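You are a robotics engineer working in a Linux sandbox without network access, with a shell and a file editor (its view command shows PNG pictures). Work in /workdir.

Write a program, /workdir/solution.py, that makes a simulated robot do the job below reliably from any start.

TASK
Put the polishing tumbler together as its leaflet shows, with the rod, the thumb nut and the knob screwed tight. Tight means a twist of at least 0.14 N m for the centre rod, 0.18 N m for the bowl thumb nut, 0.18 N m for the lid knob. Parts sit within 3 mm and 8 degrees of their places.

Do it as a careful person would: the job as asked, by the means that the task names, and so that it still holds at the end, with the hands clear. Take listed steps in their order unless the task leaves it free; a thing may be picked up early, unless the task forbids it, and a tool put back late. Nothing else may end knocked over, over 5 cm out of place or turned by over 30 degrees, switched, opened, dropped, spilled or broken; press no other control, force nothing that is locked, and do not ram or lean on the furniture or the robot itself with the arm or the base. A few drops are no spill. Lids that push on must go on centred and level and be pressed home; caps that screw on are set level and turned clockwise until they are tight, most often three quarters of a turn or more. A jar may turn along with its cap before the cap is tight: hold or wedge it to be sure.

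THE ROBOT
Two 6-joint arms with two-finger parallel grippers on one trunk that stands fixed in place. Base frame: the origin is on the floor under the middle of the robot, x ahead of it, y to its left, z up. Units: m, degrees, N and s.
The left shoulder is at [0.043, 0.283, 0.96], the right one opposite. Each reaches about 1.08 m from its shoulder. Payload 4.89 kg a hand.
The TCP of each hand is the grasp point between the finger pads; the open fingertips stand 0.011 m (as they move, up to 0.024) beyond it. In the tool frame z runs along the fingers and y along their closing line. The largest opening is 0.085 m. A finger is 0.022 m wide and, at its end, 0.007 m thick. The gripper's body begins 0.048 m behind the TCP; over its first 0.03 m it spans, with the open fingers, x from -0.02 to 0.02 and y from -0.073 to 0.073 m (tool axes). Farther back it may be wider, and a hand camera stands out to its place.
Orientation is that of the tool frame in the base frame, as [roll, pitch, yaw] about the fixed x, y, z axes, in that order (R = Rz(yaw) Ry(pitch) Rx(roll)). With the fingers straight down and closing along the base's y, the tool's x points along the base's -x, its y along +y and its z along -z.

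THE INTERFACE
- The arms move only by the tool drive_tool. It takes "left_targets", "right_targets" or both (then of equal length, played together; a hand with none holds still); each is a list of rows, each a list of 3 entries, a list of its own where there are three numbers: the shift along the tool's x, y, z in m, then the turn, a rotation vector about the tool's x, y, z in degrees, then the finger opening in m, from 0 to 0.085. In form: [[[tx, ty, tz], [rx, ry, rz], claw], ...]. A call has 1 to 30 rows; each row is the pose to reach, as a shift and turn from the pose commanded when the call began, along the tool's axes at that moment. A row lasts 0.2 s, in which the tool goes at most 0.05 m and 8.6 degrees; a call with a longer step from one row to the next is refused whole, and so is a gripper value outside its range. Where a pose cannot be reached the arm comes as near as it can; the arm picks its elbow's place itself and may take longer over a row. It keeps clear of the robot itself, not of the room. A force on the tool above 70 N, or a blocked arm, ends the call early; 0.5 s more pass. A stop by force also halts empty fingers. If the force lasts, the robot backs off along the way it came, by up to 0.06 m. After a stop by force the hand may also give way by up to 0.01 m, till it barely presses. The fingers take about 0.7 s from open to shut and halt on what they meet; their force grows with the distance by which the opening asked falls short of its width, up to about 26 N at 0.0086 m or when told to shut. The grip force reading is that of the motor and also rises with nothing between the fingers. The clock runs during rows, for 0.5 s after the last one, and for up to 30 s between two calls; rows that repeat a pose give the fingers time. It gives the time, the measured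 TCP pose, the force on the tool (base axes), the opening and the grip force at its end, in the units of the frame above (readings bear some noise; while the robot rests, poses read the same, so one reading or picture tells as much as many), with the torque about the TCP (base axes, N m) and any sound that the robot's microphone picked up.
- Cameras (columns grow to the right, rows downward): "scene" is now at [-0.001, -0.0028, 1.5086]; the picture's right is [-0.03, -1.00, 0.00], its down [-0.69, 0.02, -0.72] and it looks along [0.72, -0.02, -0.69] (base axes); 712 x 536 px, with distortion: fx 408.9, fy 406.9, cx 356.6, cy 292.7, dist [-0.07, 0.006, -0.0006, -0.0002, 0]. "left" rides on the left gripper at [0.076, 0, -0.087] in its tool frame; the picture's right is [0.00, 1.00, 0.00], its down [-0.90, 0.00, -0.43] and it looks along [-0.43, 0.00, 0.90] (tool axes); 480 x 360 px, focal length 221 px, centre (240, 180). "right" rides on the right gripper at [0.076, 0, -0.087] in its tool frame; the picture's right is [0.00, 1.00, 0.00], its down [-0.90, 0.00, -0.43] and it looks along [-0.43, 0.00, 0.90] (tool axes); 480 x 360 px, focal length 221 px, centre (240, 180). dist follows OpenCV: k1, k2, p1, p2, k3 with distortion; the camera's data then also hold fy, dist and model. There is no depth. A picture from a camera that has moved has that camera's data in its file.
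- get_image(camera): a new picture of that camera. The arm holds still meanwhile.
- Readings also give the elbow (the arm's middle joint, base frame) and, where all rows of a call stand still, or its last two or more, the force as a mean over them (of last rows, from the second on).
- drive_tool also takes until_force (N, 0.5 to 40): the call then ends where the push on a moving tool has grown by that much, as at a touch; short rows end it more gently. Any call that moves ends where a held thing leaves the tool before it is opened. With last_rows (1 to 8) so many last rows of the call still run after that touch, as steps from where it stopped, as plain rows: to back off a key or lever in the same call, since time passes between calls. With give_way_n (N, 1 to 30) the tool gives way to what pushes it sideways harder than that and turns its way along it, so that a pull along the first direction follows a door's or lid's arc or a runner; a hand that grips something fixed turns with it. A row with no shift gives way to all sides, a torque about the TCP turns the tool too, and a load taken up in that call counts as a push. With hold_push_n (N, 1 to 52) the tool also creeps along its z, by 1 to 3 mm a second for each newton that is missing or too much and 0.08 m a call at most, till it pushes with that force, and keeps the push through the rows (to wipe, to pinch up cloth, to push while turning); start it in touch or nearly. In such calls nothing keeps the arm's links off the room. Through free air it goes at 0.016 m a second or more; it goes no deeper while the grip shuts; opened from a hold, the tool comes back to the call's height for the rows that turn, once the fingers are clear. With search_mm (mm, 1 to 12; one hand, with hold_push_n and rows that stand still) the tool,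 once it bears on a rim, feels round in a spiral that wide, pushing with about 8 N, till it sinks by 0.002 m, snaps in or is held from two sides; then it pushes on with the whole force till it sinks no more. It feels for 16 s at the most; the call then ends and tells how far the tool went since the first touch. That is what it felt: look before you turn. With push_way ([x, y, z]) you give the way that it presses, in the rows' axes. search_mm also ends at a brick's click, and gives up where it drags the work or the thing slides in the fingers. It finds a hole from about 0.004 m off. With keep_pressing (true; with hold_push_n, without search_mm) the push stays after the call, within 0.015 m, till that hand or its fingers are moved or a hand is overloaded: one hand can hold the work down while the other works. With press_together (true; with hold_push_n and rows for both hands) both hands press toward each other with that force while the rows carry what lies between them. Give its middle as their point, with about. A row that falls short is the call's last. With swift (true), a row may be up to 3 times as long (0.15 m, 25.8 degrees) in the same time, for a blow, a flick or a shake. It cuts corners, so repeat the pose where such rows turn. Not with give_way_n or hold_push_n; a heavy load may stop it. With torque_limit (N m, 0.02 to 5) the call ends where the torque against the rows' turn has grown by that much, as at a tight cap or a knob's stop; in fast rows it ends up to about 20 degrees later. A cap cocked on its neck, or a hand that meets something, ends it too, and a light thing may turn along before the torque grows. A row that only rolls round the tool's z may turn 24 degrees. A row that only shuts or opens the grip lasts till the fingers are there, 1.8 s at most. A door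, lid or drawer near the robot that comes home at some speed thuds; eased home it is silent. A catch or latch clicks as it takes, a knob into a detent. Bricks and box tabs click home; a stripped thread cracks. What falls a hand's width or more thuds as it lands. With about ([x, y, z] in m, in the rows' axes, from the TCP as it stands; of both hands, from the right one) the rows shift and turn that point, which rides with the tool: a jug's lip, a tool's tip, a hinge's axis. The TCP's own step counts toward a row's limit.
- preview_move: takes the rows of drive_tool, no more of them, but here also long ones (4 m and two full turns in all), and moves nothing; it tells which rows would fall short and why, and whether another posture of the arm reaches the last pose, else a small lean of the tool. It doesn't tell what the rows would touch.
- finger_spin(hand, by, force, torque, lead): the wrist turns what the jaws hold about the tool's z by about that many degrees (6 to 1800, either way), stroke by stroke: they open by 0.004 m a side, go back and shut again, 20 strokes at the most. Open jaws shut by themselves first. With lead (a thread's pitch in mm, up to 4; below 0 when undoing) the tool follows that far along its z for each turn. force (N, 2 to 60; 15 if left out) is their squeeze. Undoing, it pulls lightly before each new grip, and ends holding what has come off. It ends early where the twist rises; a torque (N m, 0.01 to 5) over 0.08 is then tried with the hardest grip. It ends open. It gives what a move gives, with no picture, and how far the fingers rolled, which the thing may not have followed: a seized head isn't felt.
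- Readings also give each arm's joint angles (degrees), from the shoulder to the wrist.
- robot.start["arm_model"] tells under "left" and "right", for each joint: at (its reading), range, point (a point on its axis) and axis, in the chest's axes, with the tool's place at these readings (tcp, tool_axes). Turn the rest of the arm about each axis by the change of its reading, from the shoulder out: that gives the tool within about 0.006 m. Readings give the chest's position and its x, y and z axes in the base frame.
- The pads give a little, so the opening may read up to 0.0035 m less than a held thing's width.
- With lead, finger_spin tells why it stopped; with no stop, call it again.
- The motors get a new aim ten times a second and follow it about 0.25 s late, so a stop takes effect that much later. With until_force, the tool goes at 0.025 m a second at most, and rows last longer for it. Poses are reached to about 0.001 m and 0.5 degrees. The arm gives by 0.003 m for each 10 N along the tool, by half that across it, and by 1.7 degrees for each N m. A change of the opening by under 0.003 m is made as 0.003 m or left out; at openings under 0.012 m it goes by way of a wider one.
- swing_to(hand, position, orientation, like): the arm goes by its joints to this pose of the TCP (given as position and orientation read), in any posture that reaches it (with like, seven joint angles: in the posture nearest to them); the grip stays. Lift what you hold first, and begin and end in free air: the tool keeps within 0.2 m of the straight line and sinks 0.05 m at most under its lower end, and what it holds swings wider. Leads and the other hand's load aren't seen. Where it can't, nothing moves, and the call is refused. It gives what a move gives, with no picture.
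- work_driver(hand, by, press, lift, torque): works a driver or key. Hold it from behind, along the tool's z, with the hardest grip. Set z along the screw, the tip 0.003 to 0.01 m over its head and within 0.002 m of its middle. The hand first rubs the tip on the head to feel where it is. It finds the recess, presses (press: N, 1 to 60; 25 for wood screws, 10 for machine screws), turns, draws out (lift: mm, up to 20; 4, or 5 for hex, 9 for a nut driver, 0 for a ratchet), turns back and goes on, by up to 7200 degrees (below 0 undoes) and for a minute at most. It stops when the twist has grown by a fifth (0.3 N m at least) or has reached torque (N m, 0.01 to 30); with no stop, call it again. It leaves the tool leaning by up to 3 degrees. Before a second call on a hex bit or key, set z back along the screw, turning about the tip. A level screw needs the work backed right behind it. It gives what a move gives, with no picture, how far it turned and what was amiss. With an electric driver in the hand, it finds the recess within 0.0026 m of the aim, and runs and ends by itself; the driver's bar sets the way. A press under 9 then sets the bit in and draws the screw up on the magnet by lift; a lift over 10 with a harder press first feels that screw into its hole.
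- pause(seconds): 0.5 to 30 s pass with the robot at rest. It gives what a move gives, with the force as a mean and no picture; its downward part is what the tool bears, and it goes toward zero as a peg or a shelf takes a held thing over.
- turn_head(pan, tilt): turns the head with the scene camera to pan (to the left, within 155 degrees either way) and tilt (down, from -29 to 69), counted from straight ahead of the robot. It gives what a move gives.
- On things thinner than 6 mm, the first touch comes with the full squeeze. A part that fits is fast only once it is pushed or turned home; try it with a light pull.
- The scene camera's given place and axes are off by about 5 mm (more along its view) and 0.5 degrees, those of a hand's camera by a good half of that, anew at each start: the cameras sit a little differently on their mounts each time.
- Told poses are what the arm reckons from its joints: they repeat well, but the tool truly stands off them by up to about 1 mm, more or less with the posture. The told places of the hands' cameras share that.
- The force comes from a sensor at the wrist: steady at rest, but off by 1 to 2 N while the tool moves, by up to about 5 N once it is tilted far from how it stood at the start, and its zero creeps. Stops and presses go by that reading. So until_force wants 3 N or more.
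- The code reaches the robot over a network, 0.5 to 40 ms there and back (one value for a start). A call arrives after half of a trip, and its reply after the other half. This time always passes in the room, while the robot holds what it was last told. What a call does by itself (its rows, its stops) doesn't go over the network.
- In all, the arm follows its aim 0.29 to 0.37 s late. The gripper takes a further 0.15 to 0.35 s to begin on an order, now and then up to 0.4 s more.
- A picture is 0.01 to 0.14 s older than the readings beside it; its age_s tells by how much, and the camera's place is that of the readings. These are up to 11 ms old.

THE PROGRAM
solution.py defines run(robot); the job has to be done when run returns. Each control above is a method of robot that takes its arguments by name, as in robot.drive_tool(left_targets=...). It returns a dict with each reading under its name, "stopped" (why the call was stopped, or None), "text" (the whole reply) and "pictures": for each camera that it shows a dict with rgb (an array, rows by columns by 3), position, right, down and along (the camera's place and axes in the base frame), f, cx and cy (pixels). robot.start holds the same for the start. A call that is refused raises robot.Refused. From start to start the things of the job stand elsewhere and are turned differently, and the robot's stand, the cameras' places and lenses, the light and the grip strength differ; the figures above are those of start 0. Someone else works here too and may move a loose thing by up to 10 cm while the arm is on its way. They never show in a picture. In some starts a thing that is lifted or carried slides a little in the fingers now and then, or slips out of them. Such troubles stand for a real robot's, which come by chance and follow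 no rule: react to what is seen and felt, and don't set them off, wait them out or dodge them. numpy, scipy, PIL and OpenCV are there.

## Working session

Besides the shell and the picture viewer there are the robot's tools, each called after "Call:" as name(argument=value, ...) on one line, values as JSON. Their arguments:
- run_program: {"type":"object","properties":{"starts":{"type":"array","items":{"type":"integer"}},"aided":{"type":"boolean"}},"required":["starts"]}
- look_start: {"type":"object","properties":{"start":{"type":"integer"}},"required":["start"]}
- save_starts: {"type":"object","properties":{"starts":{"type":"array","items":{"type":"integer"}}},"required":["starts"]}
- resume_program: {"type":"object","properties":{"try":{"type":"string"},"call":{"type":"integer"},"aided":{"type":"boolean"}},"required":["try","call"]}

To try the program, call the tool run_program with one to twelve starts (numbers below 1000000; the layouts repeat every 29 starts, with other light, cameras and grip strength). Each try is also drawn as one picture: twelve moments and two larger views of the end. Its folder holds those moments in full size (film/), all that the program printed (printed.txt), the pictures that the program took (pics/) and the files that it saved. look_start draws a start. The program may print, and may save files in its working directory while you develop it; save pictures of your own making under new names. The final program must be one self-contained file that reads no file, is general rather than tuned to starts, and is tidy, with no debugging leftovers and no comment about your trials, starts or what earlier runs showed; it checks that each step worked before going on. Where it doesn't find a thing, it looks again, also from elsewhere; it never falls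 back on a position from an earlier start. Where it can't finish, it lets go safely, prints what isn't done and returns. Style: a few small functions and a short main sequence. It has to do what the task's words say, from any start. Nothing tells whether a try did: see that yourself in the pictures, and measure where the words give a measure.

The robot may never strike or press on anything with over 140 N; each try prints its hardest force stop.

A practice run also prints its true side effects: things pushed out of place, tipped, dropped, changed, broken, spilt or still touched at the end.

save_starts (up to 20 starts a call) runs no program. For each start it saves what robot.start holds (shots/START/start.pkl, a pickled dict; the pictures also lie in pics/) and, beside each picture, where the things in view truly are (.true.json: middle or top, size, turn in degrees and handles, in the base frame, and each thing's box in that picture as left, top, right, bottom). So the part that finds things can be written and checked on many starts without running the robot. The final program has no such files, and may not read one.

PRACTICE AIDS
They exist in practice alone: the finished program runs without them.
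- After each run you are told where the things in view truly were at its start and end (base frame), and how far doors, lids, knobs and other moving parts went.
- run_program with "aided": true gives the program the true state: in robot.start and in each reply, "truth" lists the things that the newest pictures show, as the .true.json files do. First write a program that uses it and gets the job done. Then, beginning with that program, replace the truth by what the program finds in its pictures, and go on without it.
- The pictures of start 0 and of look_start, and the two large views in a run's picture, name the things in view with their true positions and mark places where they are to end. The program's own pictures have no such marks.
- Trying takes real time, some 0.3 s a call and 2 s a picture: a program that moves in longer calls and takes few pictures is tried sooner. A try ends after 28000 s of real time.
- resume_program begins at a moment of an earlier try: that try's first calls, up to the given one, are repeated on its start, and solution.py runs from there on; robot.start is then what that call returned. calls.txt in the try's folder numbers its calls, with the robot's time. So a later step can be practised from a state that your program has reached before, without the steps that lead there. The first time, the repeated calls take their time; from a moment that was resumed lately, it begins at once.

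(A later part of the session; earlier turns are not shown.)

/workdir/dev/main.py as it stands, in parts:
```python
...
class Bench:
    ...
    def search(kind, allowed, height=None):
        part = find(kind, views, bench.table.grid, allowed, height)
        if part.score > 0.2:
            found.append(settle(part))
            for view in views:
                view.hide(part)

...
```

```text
truly, at the start (base frame, m): tumbler base middle [0.801, -0.031, 0.771], turned -99.0 degrees; coil spring middle [0.852, 0.166, 0.763], turned 94.0 degrees; coil spring middle [0.693, 0.101, 0.763], turned 165.0 degrees; coil spring middle [0.835, 0.368, 0.755], turned -75.0 degrees; coil spring middle [0.77, 0.073, 0.748], turned -1.0 degrees; motor plate middle [0.922, 0.258, 0.792], turned -91.0 degrees; rubber cushion middle [0.752, 0.261, 0.762], turned -91.0 degrees; tumbler bowl middle [0.925, -0.23, 0.783], turned -90.0 degrees; tumbler lid middle [0.745, -0.23, 0.76], turned -90.0 degrees; lid washer middle [0.705, -0.375, 0.758], turned -90.0 degrees; centre rod middle [1.004, -0.4, 0.752], turned 171.0 degrees; bowl thumb nut middle [0.836, -0.393, 0.755], turned -66.0 degrees; lid knob middle [0.772, -0.356, 0.757], turned -146.0 degrees; spring board middle [0.837, 0.22, 0.752], turned -91.0 degrees; bowl board middle [0.835, -0.28, 0.754], turned -90.0 degrees
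truly, at the end (base frame, m): tumbler base middle [0.801, -0.031, 0.771], turned -99.0 degrees; coil spring middle [0.769, 0.011, 0.805], turned 86.0 degrees; coil spring middle [0.842, 0.0, 0.805], turned 97.0 degrees; coil spring middle [0.759, -0.063, 0.835], turned -126.0 degrees; coil spring middle [0.758, -0.062, 0.805], turned 134.0 degrees; motor plate middle [0.922, 0.258, 0.792], turned -91.0 degrees; rubber cushion middle [0.752, 0.261, 0.762], turned -91.0 degrees; tumbler bowl middle [0.925, -0.23, 0.783], turned -90.0 degrees; tumbler lid middle [0.745, -0.23, 0.76], turned -90.0 degrees; lid washer middle [0.705, -0.375, 0.758], turned -90.0 degrees; centre rod middle [1.004, -0.4, 0.752], turned 171.0 degrees; bowl thumb nut middle [0.836, -0.393, 0.755], turned -66.0 degrees; lid knob middle [0.772, -0.356, 0.757], turned -146.0 degrees
                                                                                                                                                                                                                                                                                                                                                                                                                                                                                                                                                                                                                                                                                                                                                                                                                                                                                                                                                                                                                                                                                                                                                                                                                                                                                                                                                                                                                                                                                                                                                                                         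                                                                                                                                                                                                                                                                                                                                                                                                           
SUM t=842 real=949 T0@44:the held thing left the tool; ; 0.3; 0.1; 6.2; T2@144:the spring does not sit at its; T2@165:no hand gets at the spring; T2@183:no hand gets at the spring; T2@201:no hand gets at the spring; T2@219:no hand gets at the spring; T2@237:no hand gets at the spring; T2@255:no hand gets at the spring; T2@273:no hand gets at the spring; T2@291:no hand gets at the spring; T2@309:no hand gets at the spring; 30.7; T2@356:the spring does not sit at its; T2@375:no hand gets at the spring; T2@393:no hand gets at the spring; T2@411:no hand gets at the spring

start 12: the program ran to its end; ended at 1277 s after 567 calls; force stops 0; side effects: none; picture: runs/014_start12/film.png
truly, at the start (base frame, m): tumbler base middle [0.802, -0.085, 0.771], turned -84.0 degrees; coil spring middle [0.764, 0.089, 0.763], turned -93.0 degrees; coil spring middle [0.804, 0.087, 0.763], turned -117.0 degrees; coil spring middle [0.681, 0.054, 0.748], turned 4.0 degrees; coil spring middle [0.856, 0.123, 0.763], turned -89.0 degrees; motor plate middle [0.858, 0.248, 0.792], turned -89.0 degrees; rubber cushion middle [0.688, 0.244, 0.762], turned -89.0 degrees; tumbler bowl middle [0.875, -0.28, 0.783], turned -90.0 degrees; tumbler lid middle [0.653, -0.313, 0.76], turned 173.0 degrees; lid washer middle [0.655, -0.425, 0.758], turned -90.0 degrees; centre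 rod middle [1.065, -0.369, 0.752], turned 27.0 degrees; bowl thumb nut middle [0.841, -0.459, 0.755], turned 59.0 degrees; lid knob middle [0.74, -0.46, 0.757], turned -108.0 degrees; spring board middle [0.774, 0.206, 0.752], turned -89.0 degrees; bowl board middle [0.785, -0.33, 0.754], turned -90.0 degrees
truly, at the end (base frame, m): tumbler base middle [0.802, -0.085, 0.771], turned -84.0 degrees; coil spring middle [0.762, -0.052, 0.805], turned -110.0 degrees; coil spring middle [0.77, -0.126, 0.805], turned -115.0 degrees; coil spring middle [0.835, -0.044, 0.805], turned -82.0 degrees; motor plate middle [0.803, -0.085, 0.814], turned -84.0 degrees; rubber cushion middle [0.802, -0.087, 0.827], turned -111.0 degrees; tumbler bowl middle [0.875, -0.281, 0.783], turned -90.0 degrees; tumbler lid middle [0.654, -0.316, 0.76], turned 174.0 degrees; lid washer middle [0.657, -0.428, 0.758], turned -90.0 degrees; centre rod middle [0.163, -0.076, 0.09], turned 73.0 degrees; bowl thumb nut middle [0.843, -0.461, 0.755], turned 60.0 degrees; lid knob middle [0.742, -0.462, 0.757], turned -108.0 degrees
                                                                                                                                                                                                                                                                                                                                                                                                                                                                                                                                                                                                                                                                                                                                                                                                                                                                                                                                                                                                                                                                                                                                                                                                                                                                                                                        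                                                                                                                                                                                                                                                                                                                                                                                                                                                                                                                                                                                                                                                                                                                                
SUM t=1277 real=1655 -0.3; -0.4; -0.2; -0.2; -0.3; 0.2; T6@214:the fingers met something on t; T6@253:the fingers met something on t; T6@291:the fingers met something on t; T6@329:the fingers met something on t; T6@384:the centre rod is not where it; T6@416:the centre rod is not where it; T6@448:the centre rod is not where it; T6@466:no hand gets at the centre rod; T6@498:the centre rod is not where it; T6@530:the centre rod is not where it; T6@548:no hand gets at the centre rod; T6@566:no hand gets at the centre rod

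start 13: the program ran to its end; ended at 1326 s after 393 calls; force stops 0; side effects: none; picture: runs/014_start13/film.png
truly, at the start (base frame, m): tumbler base middle [0.887, -0.07, 0.771], turned -79.0 degrees; coil spring middle [0.699, 0.082, 0.763], turned -6.0 degrees; coil spring middle [0.925, 0.03, 0.748], turned 4.0 degrees; coil spring middle [0.755, 0.075, 0.763], turned -4.0 degrees; coil spring middle [0.857, 0.063, 0.763], turned 14.0 degrees; motor plate middle [0.915, 0.22, 0.792], turned -90.0 degrees; rubber cushion middle [0.745, 0.22, 0.762], turned -90.0 degrees; tumbler bowl middle [0.911, -0.302, 0.783], turned -85.0 degrees; tumbler lid middle [0.732, -0.318, 0.76], turned -85.0 degrees; lid washer middle [0.705, -0.466, 0.758], turned -85.0 degrees; centre rod middle [1.077, -0.425, 0.749], turned -109.0 degrees; bowl thumb nut middle [0.867, -0.419, 0.755], turned -61.0 degrees; lid knob middle [0.814, -0.456, 0.757], turned 5.0 degrees; bowl board middle [0.826, -0.36, 0.754], turned -85.0 degrees
truly, at the end (base frame, m): tumbler base middle [0.87, -0.073, 0.771], turned -77.0 degrees; coil spring middle [0.824, -0.046, 0.805], turned -53.0 degrees; motor plate middle [0.869, -0.073, 0.814], turned -75.0 degrees; tumbler bowl middle [0.869, -0.072, 0.864], turned -70.0 degrees; tumbler lid middle [0.869, -0.072, 0.905], turned -72.0 degrees; lid knob middle [0.869, -0.073, 0.932], turned -86.0 degrees
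                                                                                                                                                                                                                                                                                                                                                                                                                                                                                                                                                                                                                                                                                                                                                                                                                                                                                                                                                                                                                                                                                                                                                                                                                                                                                                                                                                                                                                                                                                                                                                                                                                                                                                                                                                                                                                                                                                                                                                                                                                                                                                                                                                                                                                                                                                                                                                                                                                                                                                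         
SUM t=1326 real=2350 -0.6; -0.5; -0.1; -0.5; 0.3; 0.0; -1.1; -0.2; -0.3; -0.4; -0.7; -0.4

start 15: the program ran to its end; ended at 1222 s after 380 calls; force stops 0; side effects: none; picture: runs/014_start15/film.png
truly, at the start (base frame, m): tumbler base middle [0.823, -0.025, 0.771], turned -82.0 degrees; coil spring middle [0.721, 0.112, 0.763], turned 163.0 degrees; coil spring middle [0.772, 0.096, 0.755], turned 16.0 degrees; coil spring middle [0.861, 0.092, 0.755], turned 72.0 degrees; coil spring middle [0.848, 0.173, 0.763], turned -121.0 degrees; motor plate middle [0.915, 0.27, 0.792], turned -90.0 degrees; rubber cushion middle [0.745, 0.27, 0.762], turned -90.0 degrees; tumbler bowl middle [0.906, -0.231, 0.783], turned -88.0 degrees; tumbler lid middle [0.726, -0.238, 0.76], turned -88.0 degrees; lid washer middle [0.692, -0.385, 0.758], turned -88.0 degrees; centre rod middle [1.054, -0.313, 0.749], turned -56.0 degrees; bowl thumb nut middle [0.853, -0.413, 0.755], turned -60.0 degrees; lid knob middle [0.791, -0.347, 0.757], turned 83.0 degrees; spring board middle [0.83, 0.23, 0.752], turned -90.0 degrees; bowl board middle [0.818, -0.284, 0.754], turned -88.0 degrees
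truly, at the end (base frame, m): tumbler base middle [0.823, -0.025, 0.771], turned -82.0 degrees; coil spring middle [0.792, -0.067, 0.805], turned 138.0 degrees; coil spring middle [0.781, 0.006, 0.805], turned -129.0 degrees; motor plate middle [0.823, -0.025, 0.814], turned -81.0 degrees; rubber cushion middle [0.824, -0.024, 0.827], turned -111.0 degrees; tumbler bowl middle [0.823, -0.025, 0.864], turned -65.0 degrees; tumbler lid middle [0.824, -0.026, 0.905], turned -65.0 degrees; lid knob middle [0.823, -0.025, 0.932], turned -18.0 degrees
                                                                                                                                                                                                                                                                                                                                                                                                                                                                                                                                                                                                                                                                                                                                                                                                                                                                                                                                                                                                                                                                                                                                                                                                                                                                                                                                                                                                                                                                                                                                                                                                                                                                                                                                                                                                                                                                                                                   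                                                                                                                                                                                                                                                                                                                                                                                                                                                                                                                                                                                                
SUM t=1222 real=2055 1.0; 0.7; 0.4; 0.3; 0.3; 0.3; 0.1; 0.8; 0.9; 0.5; 0.4; 0.9
```

```bash
cd /workdir; echo == 4; grep -n -B14 -A1 "TROUBLE the centre rod did not" runs/014_start4/printed.txt | cut -c1-420; echo == 9; grep -n -B12 -A1 "TROUBLE the thumb nut did not" runs/014_start9/printed.txt | cut -c1-420
```

```text
== 4
82-[ 403 #191]   gripped w 7.1 [ 567.5 -898.3   25.7]
83-[ 410 #195]   in hand centre rod at [ 608.1 -629.3   19.3] tilt 0 hd 27 turn 15.4 sc 0.55 | ERR [ 2.1 -0.3 -2.2] tilt 8 turn 17 tool tilt 45 yaw -164 w 7.1
84-[ 414 #196]       r drive_tool ['until_force'] [ 620.6 -625.8   58.3] F [-1.5, -2.5, 1.5] w 7.1 stopped in row 13 (right hand): touch
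85-[ 414 #196]   lowered [-0.2 -0.  -0.4]
86-[ 439 #208] inspect right centre rod at [ 610.8 -628.2    0. ] tilt 0 hd 0 turn 270.0 sc 0.69 | ERR [-1.2 -1.2  0.5] tilt 0 turn 17
87-[ 439 #208]   pick tool tilt 0 roll -94 width 25 open 37 bite 9.0 cost 40
88-[ 454 #212]   gripped w 24.8 [ 611.2 -627.6   42.1]
89-[ 460 #216]   in hand centre rod at [ 594.8 -493.9  129. ] tilt 0 hd 153 turn 3.0 sc 0.69 | ERR [-0.6 -0.8 -0.5] tilt 0 turn 23 tool tilt 0 yaw -26 w 24.8
90-[ 463 #217]       r drive_tool ['until_force'] [ 595.5 -494.2  156.9] F [-1.0, -0.1, 0.2] w 24.8 stopped in row 11 (right hand): touch
91-[ 463 #217]   lowered [ 0.4 -0.1 -0.2]
92-[ 463 #217]   inserted [ 0.4 -0.1 -0.2]
93-[ 533 #220]       r finger_spin ['hand', 'by', 'force', 'torque', 'lead'] [ 593.8 -493.2  154.4] F [0.2, -0.9, 0.2] w 38.1 fingers rolled: 1050.0 | strokes: 7
94-[ 598 #221]       r finger_spin ['hand', 'by', 'force', 'torque', 'lead'] [ 593.7 -492.8  153.4] F [0.3, -0.5, 0.5] w 38.1 fingers rolled: 900.0 | strokes: 6
95-[ 636 #222]       r finger_spin ['hand', 'by', 'force', 'torque', 'lead'] [ 594.  -492.5  159. ] F [1.1, -1.1, 0.3] w 8.0 fingers rolled: 203.0 | strokes: 3 | stopped: the grip shut on nothing
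96:[ 636 #222] TROUBLE the centre rod did not get tight
97-centre rod: the centre rod did not get tight
== 9
157-[1035 #400] inspect right thumb nut at [ 874.5 -411.2    8. ] tilt 0 hd 0 turn 0.0 sc 0.82 | ERR [ 0.5 -0.2  0. ] tilt 0 turn 83
158-[1035 #400]   pick tool tilt 0 roll 6 width 28 open 40 bite 11.0 cost 19
159-[1045 #404]   gripped w 27.6 [ 875.1 -411.4   34.8]
160-[1051 #408]   in hand thumb nut at [741.5 -43.3 206.1] tilt 0 hd -29 turn 31.2 sc 0.82 | ERR [-0.5 -0.3  0.1] tilt 0 turn 25 tool tilt 0 yaw 16 w 27.6
161-[1058 #409]       r drive_tool ['until_force'] [742.3 -43.  174.9] F [-0.9, 0.9, 0.1] w 27.6 stopped in row 30 (right hand): touch
162-[1058 #409]   lowered [-0.  -0.7  0.1]
163-[1058 #409]   inserted [-0.  -0.7  0.1]
164-[1128 #412]       r finger_spin ['hand', 'by', 'force', 'torque', 'lead'] [742.1 -42.  172.1] F [0.6, 0.3, -0.4] w 42.0 fingers rolled: 1050.0 | strokes: 7
165-[1192 #413]       r finger_spin ['hand', 'by', 'force', 'torque', 'lead'] [742.4 -42.  170. ] F [0.5, 0.5, -0.8] w 41.6 fingers rolled: 900.0 | strokes: 6
166-[1265 #414]       r finger_spin ['hand', 'by', 'force', 'torque', 'lead'] [741.1 -43.  169.3] F [0.9, 0.1, -0.5] w 41.6 fingers rolled: 900.0 | strokes: 6
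167-[1336 #415]       r finger_spin ['hand', 'by', 'force', 'torque', 'lead'] [741.7 -42.4 168. ] F [0.5, 0.2, 0.2] w 42.0 fingers rolled: 900.0 | strokes: 6
168-[1396 #416]       r finger_spin ['hand', 'by', 'force', 'torque', 'lead'] [741.7 -42.2 166.5] F [0.6, -0.1, -0.3] w 41.6 fingers rolled: 720.0 | strokes: 5
169:[1396 #416] TROUBLE the thumb nut did not get tight
170-thumb nut: the thumb nut did not get tight
```

```bash
cd /workdir && grep -h "finger_spin" runs/014_*/printed.txt runs/010_*/printed.txt | sed 's/.*w [0-9.]* //' | sed 's/[0-9][0-9.]*/N/g' | sort | uniq -c | sort -rn | cut -c1-400
```

```text
     61 fingers rolled: N | strokes: N
     31 fingers rolled: N | strokes: N | stopped: the twist at the wrist rose to the torque asked for
      1 fingers rolled: N | strokes: N | stopped: the grip shut on nothing
```

```bash
cd /workdir && for r in runs/014_*; do echo -n "$r: "; grep -h -E "finger_spin|FELT (centre|thumb|knob)" $r/printed.txt | python3 -c "
import sys,re
o=[]
for l in sys.stdin:
    if 'FELT' in l: o.append('F'+l.split()[-1]+' ||'); continue
    z=re.search(r'\] \[\s*(\S+)\s+(\S+)\s+(\S+?)\s*\] F',l).group(3); m=re.search(r'rolled: (\d+).*strokes: (\d+)',l); t=re.match(r'\[\s*(\d+)',l).group(1)
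    o.append('%s/%s@%s'%(m.group(1),m.group(2),z))
print(' '.join(o))"; done; grep -n -E "^ *(218|219|220|221|222)\b" runs/014_start4/calls.txt | cut -c1-300; tail -25 runs/014_start9/printed.txt | cut -c1-200 | grep -v "^ *$" | tail -3
```

```text
runs/014_start1: 1060/7@153.6 900/6@150.5 187/4@150.4 F-0.8 || 1060/7@171.6 900/6@168.7 234/5@167.5 F-0.1 || 1060/7@210.3 130/3@211.4 F0.2 ||
runs/014_start10: 1050/7@153.9 900/6@151.1 207/4@151.1 F-0.9 || 1050/7@170.2 900/6@167.9 442/5@166.7 F-0.9 || 1050/7@211.4 138/3@211.2 F-0.8 ||
runs/014_start11: 
runs/014_start12: 
runs/014_start13: 1050/7@155. 900/6@152.3 207/4@152. F-1.1 || 1050/7@172.3 900/6@170.1 278/4@169.2 F-0.3 || 870/6@211.9 304/4@211.2 F-0.4 ||
runs/014_start15: 1060/7@153.3 900/6@151.3 209/4@151.7 F0.1 || 1060/7@172.6 900/6@169.7 279/4@169.1 F0.9 || 1060/7@211.3 129/3@211.2 F0.9 ||
runs/014_start29: 
runs/014_start4: 1050/7@154.4 900/6@153.4 203/3@159.
runs/014_start5: 1050/7@154.3 900/6@150.7 206/4@150.9 F-0.4 || 1050/7@172.4 900/6@169.2 817/7@168.1 870/6@166.5 428/5@164.7 F0.1 || 1040/7@212. 132/3@212. F-0.1 ||
runs/014_start6: 1050/7@152.2 900/6@149.4 284/4@148.2 F-0.3 || 1050/7@170.7 900/6@168. 285/4@167. F0.1 || 1050/7@210.9 128/3@210.6 F0.3 ||
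runs/014_start7: 1040/7@152.9 900/6@150.1 283/4@150.1 F-0.1 || 1050/7@171.2 900/6@168.4 290/4@168. F0.4 || 1050/7@211.2 127/3@211.5 F0.5 ||
runs/014_start9: 1050/7@153.9 900/6@151.6 207/4@150.6 F0.2 || 1050/7@172.1 900/6@170. 900/6@169.3 900/6@168. 720/5@166.5
218:218 464.3 s drive_tool
219:219 465.3 s drive_tool
220:220 532.6 s finger_spin
221:221 598.3 s finger_spin
222:222 636.4 s finger_spin
thumb nut: the thumb nut is not to be seen
Not fitted: thumb nut, lid, washer, knob
SUM t=1775 real=2715 0.4; 0.3; 0.5; 0.3; 0.1; 0.2; T6@198:the fingers met something on t; T6@237:the fingers met something on t; T6@275:the fingers met something on t; 0.2; 0.4; T8@416:the thumb nut d
```

```bash
cd /workdir && grep -v "survey [bmlcwtk]" runs/014_start11/printed.txt | sed -n 1,62p | cut -c1-200
```

```text
[  27 #19]   survey spring at [832.  368.8  -1. ] tilt 0 hd 0 turn 0.0 sc 0.81
[  27 #19]   survey spring at [850.2 168.1   7. ] tilt 0 hd 0 turn 0.0 sc 0.53
[  27 #19]   survey spring at [766.7  90.5   8.5] tilt 90 hd -83 turn 0.0 sc 0.51
[  27 #19]   survey spring at [692.1 103.4   7. ] tilt 0 hd 0 turn 0.0 sc 0.42
[  50 #25] gauge right base at [800.2 -30.7   0. ] tilt 0 hd 0 turn 36.5 sc 0.00 | ERR [-0.8  0.3  0. ] tilt 0 turn 36 mount [ 0.8 -2.4 -4.6  0.3  1.8  0.7]
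[  69 #32] gauge left base at [800.4 -30.8   0. ] tilt 0 hd 0 turn 36.2 sc 0.00 | ERR [-0.6  0.2  0. ] tilt 0 turn 36 mount [-1.1  0.8 -1.8 -1.7 -0.5  0.1]
[  84 #39] inspect left spring at [834.1 368.3  -1. ] tilt 0 hd 0 turn 0.0 sc 0.72 | ERR [-0.9  0.3 -1. ] tilt 0 turn 60
[  84 #39]   pick tool tilt 0 roll 21 width 17 open 29 bite 15.0 cost 28
[  94 #43]   gripped w 17.0 [834.  368.3  37. ]
[  96 #44]       l drive_tool [] [834.3 368.5 162.9] F [1.1, 0.5, 0.1] w 0.0 heard: thud | stopped in row 5 (left hand): the held thing left the tool
[  96 #44] TROUBLE stopped in row 5 (left hand): the held thing left the tool; the commanded pose is now the measured one
spring: stopped in row 5 (left hand): the held thing left the tool; the commanded pose is now the measured one
[ 124 #64]   survey spring at [860.4 352.4  16.5] tilt 90 hd -82 turn 0.0 sc 0.76
[ 124 #64]   survey spring at [769.1  88.8   8.5] tilt 90 hd -89 turn 0.0 sc 0.78
[ 124 #64]   survey spring at [692.4 101.4   7. ] tilt 0 hd 0 turn 0.0 sc 0.69
[ 124 #64]   survey spring at [852.8 167.9   7. ] tilt 0 hd 0 turn 0.0 sc 0.64
[ 148 #70] gauge right base at [800.1 -30.8   0. ] tilt 0 hd 0 turn 36.5 sc 0.00 | ERR [-0.9  0.2  0. ] tilt 0 turn 36 mount [ 0.8 -2.4 -4.6  0.3  1.8  0.7]
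[ 162 #76] inspect right spring at [692.7 101.2   7. ] tilt 0 hd 0 turn 0.0 sc 0.66 | ERR [-0.3  0.2 -1. ] tilt 0 turn 30
[ 162 #76]   pick tool tilt 0 roll 0 width 17 open 29 bite 15.0 cost 28
[ 172 #80]   gripped w 18.1 [692.7 101.2  45. ]
[ 177 #84]   in hand spring at [841.8   0.5  72.6] tilt 0 hd 52 turn 21.4 sc 0.66 | ERR [-0.2  0.5 -1.4] tilt 0 turn 52 tool tilt 0 yaw -38 w 18.1
[ 180 #85]       r drive_tool ['until_force'] [842.5   0.3  87.1] F [-0.2, 0.2, 0.5] w 18.1 stopped in row 15 (right hand): touch
[ 180 #85]   lowered [ 0.6  0.1 -0.9]
[ 180 #85]   inserted [ 0.6  0.1 -0.9]
[ 186 #89]       r drive_tool ['until_force'] [841.8   0.  104.5] F [-0.1, 0.0, 0.4] w 7.8 stopped in row 13 (right hand): touch
[ 186 #89]   FELT spring 0.3
[ 186 #90]   seat spring at [841.9   0.1  50. ] tilt 0 hd 0 turn 36.5 sc 0.00 | ERR [-0.1  0.1  0. ] tilt 0 turn 52
[ 206 #98] gauge left base at [800.5 -30.7   0. ] tilt 0 hd 0 turn 36.5 sc 0.00 | ERR [-0.5  0.3  0. ] tilt 0 turn 36 mount [-1.1  0.8 -1.8 -1.7 -0.5  0.1]
[ 221 #106] inspect left spring at [851.7 166.1   7. ] tilt 0 hd 0 turn 0.0 sc 0.60 | ERR [-0.3  0.1 -1. ] tilt 0 turn 49
[ 221 #106]   pick tool tilt 0 roll -53 width 17 open 29 bite 15.0 cost 29
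[ 232 #110]   gripped w 18.1 [851.5 165.9  44.9]
[ 237 #114]   in hand spring at [770.2  10.8  90. ] tilt 0 hd -125 turn 81.7 sc 0.60 | ERR [ 0.1 -0.3 -1. ] tilt 0 turn 41 tool tilt 0 yaw 36 w 18.1
[ 242 #115]       l drive_tool ['until_force'] [769.3  10.7  87.1] F [0.8, 0.0, 0.8] w 18.1 stopped in row 24 (left hand): touch
[ 242 #115]   lowered [-0.  -0.2 -0.8]
[ 242 #115]   inserted [-0.  -0.2 -0.8]
[ 248 #119]       l drive_tool ['until_force'] [770.1  11.4 104.3] F [0.5, 0.6, 1.0] w 7.8 stopped in row 13 (left hand): touch
[ 248 #119]   FELT spring 0.1
[ 248 #120]   seat spring at [769.6  11.1  50. ] tilt 0 hd 0 turn 36.5 sc 0.00 | ERR [0.6 0.1 0. ] tilt 0 turn 41
[ 263 #128] inspect left spring at [770.4  87.2   6.6] tilt 66 hd -91 turn 0.0 sc 0.61 | ERR [0.2 0.5 4.8] tilt 90 turn 44
[ 263 #128]   pick tool tilt 12 roll 71 width 17 open 29 bite 11.7 cost 42
[ 274 #132]   gripped w 16.6 [770.1  70.7  29.7]
[ 281 #136]   in hand spring at [758.5 -61.8  89.8] tilt 0 hd -175 turn 65.6 sc 0.61 | ERR [-3.6  2.2  3.8] tilt 27 turn 85 tool tilt 54 yaw -24 w 16.3
[ 284 #137]       l drive_tool ['until_force'] [746.6 -56.4  91.4] F [3.2, 1.0, 0.8] w 16.3 stopped in row 14 (left hand): touch
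[ 284 #137]   lowered [ 0.9 -0.7 16.9]
[ 290 #138]       l drive_tool ['hold_push_n', 'search_mm', 'push_way'] [748.1 -56.4  83.4] F [2.5, 1.6, 0.4] w 16.3 the left tool went since the first touch: [0.0018, -0.0002, -0.0079] | stopped in r
[ 291 #139]       l drive_tool ['until_force'] [748.1 -56.4  83.4] F [3.3, 1.6, 0.4] w 16.3 stopped in row 3 (left hand): touch
[ 291 #139]   inserted [ 2.4 -0.7  8.9]
[ 297 #143]       l drive_tool ['until_force'] [758.9 -62.1 110.4] F [0.0, 0.8, 1.5] w 9.6 stopped in row 9 (left hand): touch
[ 297 #143]   FELT spring 6.2
[ 297 #144]   seat spring at [758.7 -61.6  50. ] tilt 0 hd 0 turn 36.5 sc 0.00 | ERR [-6.3  3.4 -6. ] tilt 27 turn 85
[ 297 #144] TROUBLE the spring does not sit at its height
spring: the spring does not sit at its height
[ 328 #165]   survey spring at [860.4 352.3  16.5] tilt 90 hd -83 turn 0.0 sc 0.67
[ 328 #165]   survey spring at [1091.7  110.7    2. ] tilt 0 hd 0 turn 0.0 sc 0.28
[ 328 #165] TROUBLE no hand gets at the spring
spring: no hand gets at the spring
[ 364 #183]   survey spring at [860.9 353.6  13.2] tilt 90 hd -84 turn 0.0 sc 0.73
[ 364 #183]   survey spring at [1103.2  214.3   -1. ] tilt 0 hd 0 turn 0.0 sc 0.43
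[ 364 #183] TROUBLE no hand gets at the spring
spring: no hand gets at the spring
[ 399 #201]   survey spring at [860.4 352.2  16.5] tilt 90 hd -82 turn 0.0 sc 0.76
[ 399 #201]   survey spring at [1092.7  119.6    2.8] tilt 0 hd 0 turn 0.0 sc 0.25
```

```bash
cd /workdir && for s in 12 9; do echo == $s; grep -v -E "survey (b|m|l|cu|w|t|k)" runs/014_start$s/printed.txt | sed -n '/seat cushion/,$p' | grep -v -E "^centre|gauge|survey" | head -$((s==12?30:28)) | cut -c1-200; done
```

```text
== 12
[ 368 #173]   seat cushion at [802.2 -86.8  85. ] tilt 0 hd 0 turn -38.8 sc 0.00 | ERR [0.2 1.2 0. ] tilt 0 turn 23
[ 406 #189] inspect right centre rod at [1045.8 -328.6   12.5] tilt 90 hd -64 turn 0.0 sc 0.59 | ERR [0.2 0.3 0.5] tilt 90 turn 72
[ 406 #189]   pick tool tilt 23 roll -116 width 25 open 37 bite 5.0 cost 87
[ 420 #193]   gripped w 24.8 [1043.8 -336.5   32.1]
[ 428 #197]   in hand centre rod at [ 724.7 -165.1   32.9] tilt 90 hd -159 turn 83.0 sc 0.59 | ERR [ 1.2 -0.2 -0.1] tilt 90 turn 66 tool tilt 21 yaw 21 w 24.8
[ 432 #198]       r drive_tool ['until_force'] [ 720.1 -170.6   32.7] F [-0.3, 0.3, -0.1] w 24.8 stopped in row 14 (right hand): touch
[ 432 #198]   lowered [-0.4 -0.   0.2]
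[ 461 #211] inspect right centre rod at [ 725.7 -167.1   12.5] tilt 90 hd -159 turn 240.0 sc 0.49 | ERR [ 1.1  0.1 -0.5] tilt 90 turn 66
[ 461 #211]   pick tool tilt 45 roll 141 width 6 open 33 bite 11.2 cost 187
[ 479 #214]       r drive_tool ['until_force'] [ 670.9 -196.3   31.8] F [2.6, 0.0, 2.2] w 33.2 stopped in row 12 (right hand): touch
[ 479 #214] TROUBLE the fingers met something on their way to the centre rod
[ 555 #250] inspect right centre rod at [ 724.9 -167.9   12.5] tilt 90 hd -160 turn 0.0 sc 0.49 | ERR [ 0.1 -0.1 -0.5] tilt 90 turn 66
[ 555 #250]   pick tool tilt 45 roll 141 width 6 open 33 bite 11.2 cost 205
[ 574 #253]       r drive_tool ['until_force'] [ 655.8 -201.2   31.9] F [2.5, 0.8, 3.0] w 32.3 stopped in row 12 (right hand): touch
[ 574 #253] TROUBLE the fingers met something on their way to the centre rod
[ 648 #288] inspect right centre rod at [ 725.2 -168.    12.5] tilt 90 hd -160 turn 0.0 sc 0.49 | ERR [ 0.5 -0.3 -0.5] tilt 90 turn 66
[ 648 #288]   pick tool tilt 54 roll -141 width 6 open 48 bite 11.2 cost 247
[ 665 #291]       r drive_tool ['until_force'] [ 662.9 -172.    29.2] F [1.8, -1.6, 3.6] w 48.4 stopped in row 11 (right hand): touch
[ 665 #291] TROUBLE the fingers met something on their way to the centre rod
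[ 744 #326] inspect left centre rod at [ 725.9 -168.    12.5] tilt 90 hd -161 turn 0.0 sc 0.52 | ERR [ 0.8 -0.6  0.5] tilt 90 turn 65
[ 744 #326]   pick tool tilt 54 roll 128 width 25 open 37 bite 11.2 cost 118
[ 760 #329]       l drive_tool ['until_force'] [ 692.9 -179.7   30. ] F [-0.3, 1.5, 0.6] w 36.8 stopped in row 11 (left hand): touch
[ 760 #329] TROUBLE the fingers met something on their way to the centre rod
[ 836 #364] inspect right centre rod at [ 725.2 -167.9   12.5] tilt 90 hd -161 turn 0.0 sc 0.48 | ERR [ 0.1 -0.4  0.5] tilt 90 turn 65
[ 836 #364]   pick tool tilt 39 roll 139 width 6 open 33 bite 4.5 cost 230
[ 855 #368]   gripped w 5.6 [ 640.2 -198.6   32.1]
[ 863 #371]       r drive_tool [] [ 671.  -142.   114.2] F [-11.9, -6.2, 9.7] w 5.6 
[ 863 #372]   in hand centre rod at [ 691.2 -136.2   24.8] tilt 1 hd -127 turn 88.9 sc 0.48 | ERR [-17.1  -4.6 -33.7] tilt 71 turn 39 tool tilt 54 yaw 14 w 5.6
[ 865 #373]       r drive_tool ['until_force'] [ 671.4 -142.2  102.2] F [0.6, -1.8, 1.6] w 5.6 stopped in row 7 (right hand): touch
[ 865 #373]   lowered [-3.9 -2.3 12.7]
== 9
[ 383 #177]   seat cushion at [741.4 -42.7  85. ] tilt 0 hd 0 turn -44.0 sc 0.00 | ERR [0.4 1.3 0. ] tilt 0 turn 16
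[ 426 #195] inspect right centre rod at [1004.9 -386.    12.5] tilt 90 hd -149 turn 0.0 sc 0.62 | ERR [0.6 0.3 0.5] tilt 90 turn 4
[ 426 #195]   pick tool tilt 31 roll -18 width 6 open 33 bite 5.2 cost 202
[ 439 #198]       r drive_tool ['until_force'] [ 927.3 -418.2   38.8] F [0.8, -1.5, 0.5] w 32.8 stopped in row 12 (right hand): touch
[ 439 #198] TROUBLE the fingers met something on their way to the centre rod
[ 506 #233] inspect right centre rod at [1005.2 -385.8   12.5] tilt 90 hd -149 turn 0.0 sc 0.58 | ERR [1.1 0.3 0.5] tilt 90 turn 4
[ 506 #233]   pick tool tilt 39 roll 160 width 6 open 33 bite 4.6 cost 238
[ 522 #237]       r drive_tool ['until_force'] [ 921.7 -419.6   38.3] F [1.2, -1.2, 0.3] w 32.8 stopped in row 11 (right hand): touch
[ 522 #237] TROUBLE the fingers met something on their way to the centre rod
[ 592 #272] inspect right centre rod at [1005.1 -385.5   12.5] tilt 90 hd -149 turn 0.0 sc 0.58 | ERR [1.  0.6 0.5] tilt 90 turn 4
[ 592 #272]   pick tool tilt 39 roll 160 width 6 open 33 bite 4.6 cost 318
[ 607 #275]       r drive_tool ['until_force'] [ 921.2 -419.3   38.3] F [1.5, -0.8, 0.5] w 33.2 stopped in row 12 (right hand): touch
[ 607 #275] TROUBLE the fingers met something on their way to the centre rod
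[ 678 #310] inspect right centre rod at [1005.3 -385.9   12.5] tilt 90 hd -149 turn 0.0 sc 0.53 | ERR [1.1 0.4 0.5] tilt 90 turn 4
[ 678 #310]   pick tool tilt 0 roll -39 width 6 open 18 bite 7.0 cost 72
[ 690 #313]       r drive_tool ['until_force'] [ 953.3 -416.9   32.6] F [1.0, 0.3, 0.8] w 18.0 stopped in row 12 (right hand): touch
[ 693 #315]   gripped w 5.6 [ 953.5 -416.7   33.6]
[ 697 #319]   in hand centre rod at [ 908.7 -356.7   40.3] tilt 90 hd -176 turn 63.4 sc 0.53 | ERR [1.3 0.1 0.2] tilt 89 turn 55 tool tilt 4 yaw 4 w 5.6
[ 700 #320]       r drive_tool ['until_force'] [ 847.6 -363.6   41. ] F [0.9, 0.3, -1.3] w 5.6 stopped in row 13 (right hand): touch
[ 700 #320]   lowered [-0.5 -0.8 -0.6]
[ 721 #330] inspect right centre rod at [ 908.  -356.    20.5] tilt 90 hd -174 turn 330.0 sc 0.43 | ERR [0.7 0.4 0.5] tilt 90 turn 49
[ 721 #330]   pick tool tilt 36 roll -12 width 6 open 18 bite 11.2 cost 121
[ 732 #334]   gripped w 5.6 [ 837.8 -363.3   34.9]
[ 739 #338]   in hand centre rod at [ 713.3 -358.5   27.4] tilt 0 hd -72 turn 50.0 sc 0.43 | ERR [ 0.3  0.3 -1.1] tilt 0 turn 27 tool tilt 54 yaw -9 w 5.6
[ 742 #339]       r drive_tool ['until_force'] [ 727.2 -361.    77.9] F [1.8, -0.6, 0.9] w 5.6 stopped in row 13 (right hand): touch
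[ 742 #339]   lowered [-0.2  0.1 -0.7]
[ 763 #349] inspect right centre rod at [ 713.8 -358.6    8. ] tilt 0 hd 0 turn 315.0 sc 0.62 | ERR [ 0.8 -0.6  0.5] tilt 0 turn 27
[ 763 #349]   pick tool tilt 0 roll 24 width 25 open 37 bite 9.0 cost 36
```

```bash
cd /workdir && for r in runs/014_start{1,4,5,6,7,10,13,15}; do echo == $r; sed -n '/seat cushion/,/finger_spin/p' $r/printed.txt | grep -E "inspect|pick|in hand|TROUBLE" | sed 's/centre rod at//; s/turn [-0-9.]*//g; s/^\[ *[0-9]* //' | head -n -2 | cut -c1-150; done; echo; sed -n '/#373/,/#449/p' runs/014_start12/printed.txt | grep -v -E "survey (b|m|l|cu|w|t|k)" | cut -c1-200
```

```text
== runs/014_start1
#183] inspect right  [ 984.8 -458.8   20.5] tilt 90 hd 71  sc 0.49 | ERR [-0.  -0.6  0.5] tilt 90 
#183]   pick tool tilt 15 roll 99 width 25 open 37 bite 5.8 cost 73
#191]   in hand  [ 843.  -394.9   39.8] tilt 90 hd -178  sc 0.49 | ERR [ 0.6 -0.4 -0.3] tilt 90  tool tilt 6 yaw 2 w 24.8
#202] inspect right  [ 842.8 -396.7   20.5] tilt 90 hd -178  sc 0.45 | ERR [ 0.3 -0.3 -0.5] tilt 90 
#202]   pick tool tilt 36 roll -11 width 6 open 18 bite 11.2 cost 112
#210]   in hand  [ 828.2 -380.2   27.1] tilt 0 hd 171  sc 0.45 | ERR [ 0.1 -0.2 -0.4] tilt 0  tool tilt 54 yaw -223 w 7.6
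#221] inspect right  [ 827.7 -379.6    8. ] tilt 0 hd 0  sc 0.61 | ERR [-0.3 -0.6  0.5] tilt 0 
== runs/014_start4
#187] inspect right  [ 589.3 -848.    12.5] tilt 90 hd -124  sc 0.55 | ERR [-0.9 -0.7 -0.5] tilt 90 
#187]   pick tool tilt 45 roll 12 width 6 open 48 bite 11.2 cost 214
#195]   in hand  [ 608.1 -629.3   19.3] tilt 0 hd 27  sc 0.55 | ERR [ 2.1 -0.3 -2.2] tilt 8  tool tilt 45 yaw -164 w 7.1
#208] inspect right  [ 610.8 -628.2    0. ] tilt 0 hd 0  sc 0.69 | ERR [-1.2 -1.2  0.5] tilt 0 
== runs/014_start5
#208] inspect right  [ 977.5 -389.3   20.5] tilt 90 hd -24  sc 0.63 | ERR [-0.7  0.8  0.5] tilt 90 
#208]   pick tool tilt 18 roll -137 width 6 open 33 bite 11.2 cost 131
#216]   in hand  [ 834.9 -324.9   40.6] tilt 90 hd -173  sc 0.63 | ERR [0.7 1.  6.3] tilt 106  tool tilt 18 yaw 7 w 7.5
#227] inspect right  [ 835.6 -329.9   22.8] tilt 95 hd -175  sc 0.51 | ERR [ 1.4 -0.4  1.9] tilt 99 
#227]   pick tool tilt 41 roll 145 width 6 open 33 bite 6.7 cost 199
#235]   in hand  [ 819.6 -324.9   27.5] tilt 0 hd -118  sc 0.51 | ERR [-7.4  0.1 -2. ] tilt 15  tool tilt 54 yaw -1 w 5.5
#246] inspect right  [ 838.7 -326.4    8. ] tilt 0 hd 0  sc 0.62 | ERR [-0.3 -0.4  0.5] tilt 0 
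== runs/014_start6
#197] inspect right  [ 994.  -400.2   12.5] tilt 90 hd 45  sc 0.57 | ERR [-0.7 -0.6  0.5] tilt 90 
#197]   pick tool tilt 17 roll 129 width 6 open 18 bite 8.0 cost 107
#206]   in hand  [ 875.2 -369.8   40.6] tilt 90 hd -177  sc 0.57 | ERR [1.8 0.6 0.3] tilt 91  tool tilt 9 yaw 4 w 7.6
#217] inspect right  [ 874.9 -369.4   20.5] tilt 90 hd -176  sc 0.36 | ERR [ 1.5  0.7 -0.5] tilt 90 
#217]   pick tool tilt 36 roll -11 width 6 open 18 bite 11.1 cost 121
#225]   in hand  [ 785.1 -324.9   27. ] tilt 0 hd -19  sc 0.36 | ERR [ 0.2  0.  -0.5] tilt 0  tool tilt 54 yaw -221 w 5.7
#236] inspect right  [ 784.2 -325.3    8. ] tilt 0 hd 0  sc 0.58 | ERR [-0.8 -0.3  0.5] tilt 0 
== runs/014_start7
#208] inspect right  [1028.  -352.7   20.5] tilt 90 hd 179  sc 0.59 | ERR [ 0.5 -0.9  0.5] tilt 90 
#208]   pick tool tilt 39 roll 3 width 25 open 37 bite 3.9 cost 122
#216]   in hand  [ 775.  -115.1   19.6] tilt 0 hd -143  sc 0.59 | ERR [0.8 0.8 1.1] tilt 0  tool tilt 54 yaw -91 w 24.8
#230] inspect right  [ 774.8 -114.8    0. ] tilt 0 hd 0  sc 0.70 | ERR [0.8 0.2 0.5] tilt 0 
== runs/014_start10
#195] inspect right  [ 922.4 -326.9   20.5] tilt 90 hd -83  sc 0.57 | ERR [-0.   2.   0.5] tilt 90 
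#195]   pick tool tilt 0 roll -101 width 25 open 37 bite 7.0 cost 31
#203]   in hand  [ 785.4 -319.9   40.3] tilt 90 hd -172  sc 0.57 | ERR [2.3 0.1 0.3] tilt 90  tool tilt 1 yaw 8 w 24.9
#214] inspect right  [ 784.2 -321.    20.5] tilt 90 hd -171  sc 0.46 | ERR [ 1.3  0.  -0.5] tilt 90 
#214]   pick tool tilt 36 roll -13 width 6 open 18 bite 11.2 cost 106
#222]   in hand  [ 755.2 -290.1   28.1] tilt 0 hd -67  sc 0.46 | ERR [-0.7  0.7 -1.4] tilt 0  tool tilt 54 yaw -231 w 7.6
#233] inspect right  [ 754.4 -290.2    8. ] tilt 0 hd 0  sc 0.58 | ERR [-0.6 -0.2  0.5] tilt 0 
== runs/014_start13
#201] inspect right  [1059.3 -383.6   11.8] tilt 96 hd -67  sc 0.56 | ERR [-0.3  0.7 -1.7] tilt 99 
#201]   pick tool tilt 30 roll -117 width 6 open 18 bite 4.1 cost 153
#210]   in hand  [ 838.3 -186.9   33.5] tilt 90 hd -163  sc 0.56 | ERR [ 0.7 -0.9 -1.7] tilt 91  tool tilt 11 yaw 17 w 7.5
#223] inspect right  [ 839.6 -190.4   12.5] tilt 90 hd -165  sc 0.47 | ERR [ 0.6  0.2 -0.5] tilt 90 
#223]   pick tool tilt 45 roll 147 width 6 open 33 bite 11.2 cost 186
#231]   in hand  [ 823.7 -187.5   19.4] tilt 0 hd -152  sc 0.47 | ERR [-1.3  0.5 -1.1] tilt 3  tool tilt 45 yaw -5 w 7.5
#244] inspect right  [ 822.1 -186.6    0. ] tilt 0 hd 0  sc 0.85 | ERR [0.1 0.4 0.5] tilt 0 
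== runs/014_start15
#195] inspect right  [1031.1 -274.2   15.4] tilt 96 hd -59  sc 0.60 | ERR [-0.1  0.9  1.5] tilt 99 
#195]   pick tool tilt 30 roll -119 width 6 open 18 bite 4.0 cost 154
#203]   in hand  [745.  -99.5  32.5] tilt 90 hd -155  sc 0.60 | ERR [1.7 0.6 0.4] tilt 93  tool tilt 11 yaw 25 w 8.1
#216] inspect right  [744.5 -98.9  12.5] tilt 90 hd -155  sc 0.61 | ERR [ 1.2  1.1 -0.5] tilt 90 
#216]   pick tool tilt 45 roll 142 width 6 open 33 bite 11.2 cost 209
#224]   in hand  [ 744.5 -114.9   20. ] tilt 0 hd 110  sc 0.61 | ERR [-0.5  0.1 -0.5] tilt 5  tool tilt 45 yaw 20 w 7.5
#237] inspect right  [ 742.9 -116.5    0. ] tilt 0 hd 0  sc 0.69 | ERR [-0.1  0.5  0.5] tilt 0 

[ 865 #373]       r drive_tool ['until_force'] [ 671.4 -142.2  102.2] F [0.6, -1.8, 1.6] w 5.6 stopped in row 7 (right hand): touch
[ 865 #373]   lowered [-3.9 -2.3 12.7]
[ 868 #375]       r drive_tool [] [ 655.7 -146.   115.1] F [2.8, -0.8, 2.7] w 18.1 heard: thud
[ 888 #384] TROUBLE the centre rod is not where it was
centre rod: the centre rod is not where it was
[ 916 #402]   survey centre rod at [1006.    49.8   12.5] tilt 90 hd -77 turn 0.0 sc 0.32
[ 940 #409] gauge left motor plate at [802.5 -86.2  30. ] tilt 0 hd 0 turn -38.8 sc 0.00 | ERR [-0.5 -1.2  0.5] tilt 0 turn 51 mount [ 0.8 -1.6  0.6 -4.5  1.1  0.6]
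[ 956 #416] TROUBLE the centre rod is not where it was
centre rod: the centre rod is not where it was
[ 988 #434]   survey centre rod at [1006.2  133.1   15.5] tilt 90 hd -82 turn 0.0 sc 0.29
[1013 #441] gauge left motor plate at [802.3 -85.9  30. ] tilt 0 hd 0 turn -38.8 sc 0.00 | ERR [-0.7 -0.9  0.5] tilt 0 turn 51 mount [ 0.8 -1.6  0.6 -4.5  1.1  0.6]
[1028 #448] TROUBLE the centre rod is not where it was
centre rod: the centre rod is not where it was
[1060 #466]   survey centre rod at [1002.1  141.6   12.5] tilt 90 hd -79 turn 0.0 sc 0.25
[1060 #466] TROUBLE no hand gets at the centre rod
centre rod: no hand gets at the centre rod
[1090 #484]   survey centre rod at [1007.3  137.6   12.5] tilt 90 hd -83 turn 0.0 sc 0.24
[1115 #491] gauge left motor plate at [802.4 -86.   30. ] tilt 0 hd 0 turn -38.8 sc 0.00 | ERR [-0.6 -1.   0.5] tilt 0 turn 51 mount [ 0.8 -1.6  0.6 -4.5  1.1  0.6]
[1130 #498] TROUBLE the centre rod is not where it was
centre rod: the centre rod is not where it was
[1162 #516]   survey centre rod at [1006.4  134.1   12.5] tilt 90 hd -84 turn 0.0 sc 0.27
[1186 #523] gauge left motor plate at [802.5 -86.1  30. ] tilt 0 hd 0 turn -38.8 sc 0.00 | ERR [-0.5 -1.1  0.5] tilt 0 turn 51 mount [ 0.8 -1.6  0.6 -4.5  1.1  0.6]
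[1202 #530] TROUBLE the centre rod is not where it was
centre rod: the centre rod is not where it was
[1233 #548]   survey centre rod at [1007.6   48.4   12.5] tilt 90 hd -75 turn 0.0 sc 0.30
[1233 #548] TROUBLE no hand gets at the centre rod
centre rod: no hand gets at the centre rod
[1267 #566]   survey centre rod at [1006.4  141.8   14.6] tilt 95 hd -80 turn 0.0 sc 0.33
[1267 #566] TROUBLE no hand gets at the centre rod
centre rod: no hand gets at the centre rod
Not fitted: centre rod, bowl, thumb nut, lid, washer, knob
                                                                                                                                                                                                        
SUM t=1277 real=1655 -0.3; -0.4; -0.2; -0.2; -0.3; 0.2; T6@214:the fingers met something on t; T6@253:the fingers met something on t; T6@291:the fingers met something on t; T6@329:the fingers met some
```

View /workdir/runs/014_start12/film.png

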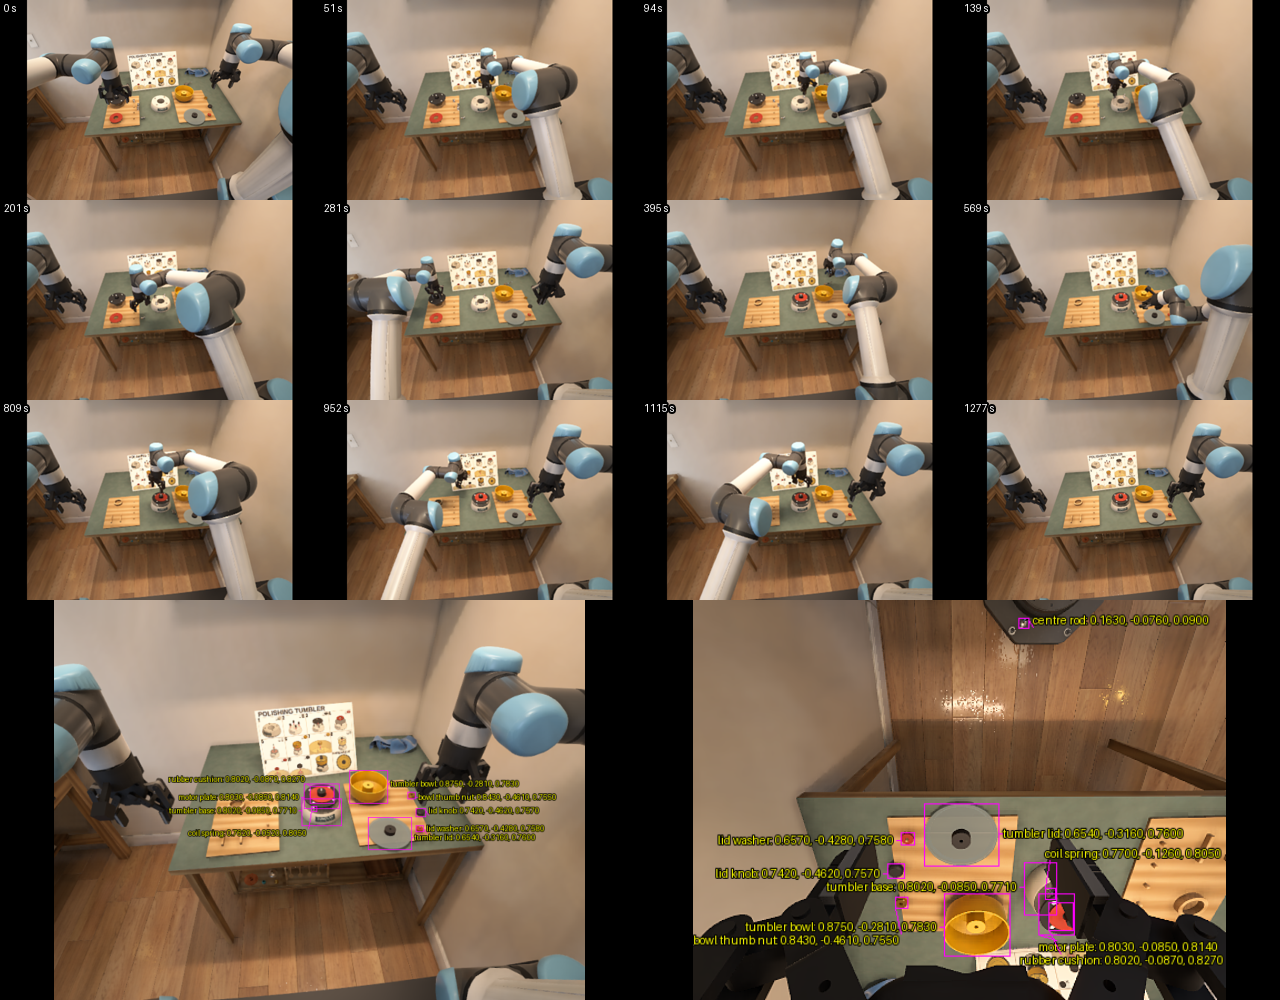

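```bash
cd /workdir && cat > solution.py <<'EOF'
import numpy as np
def look(robot,tag):
    r=robot.get_image(camera='right')
    print(tag,[(t['name'].split()[-1],round(t['centre'][2]*1000-740,2),round(t['yaw']),t['tilt']) for t in r['truth'] if t['name'].split()[-1] in('nut','rod','bowl','base','plate')], r['right_position'], r['right_joint angles'][-1])
def run(robot):
    look(robot,'start')
    j=robot.start['right_joint angles'][-1]
    for k in range(4):
        r=robot.finger_spin(hand='right',by=150,force=30,torque=0.28,lead=1.25)
        print(' | '.join(l for l in r['text'].split('\n') if l.startswith(('fingers','strokes','stopped','heard'))), r['clock'])
        look(robot,'spin%d'%k)
    D=lambda rows,**k: robot.drive_tool(right_targets=rows,**k)
    r=D([[[0,0,0],[0,0,-15*i],0.042] for i in range(1,5)])
    r=D([[[0,0,0],[0,0,0],0.0]]); r=robot.pause(seconds=0.5); print('shut',r['right_width'],r['right_grasp_force'],r['right_ft_torque'],r['right_contact_force'])
    for k in range(10):
        r=D([[[0,0,0],[0,0,2.5*i],0.0] for i in (1,2,3,4,4)]); print(r['right_ft_torque'][2],end=' ')
        if abs(r['right_ft_torque'][2])>0.32: break
    r=D([[[0,0,0],[0,0,0],0.042]])
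    look(robot,'end')
EOF
```

```text
(no output)
```

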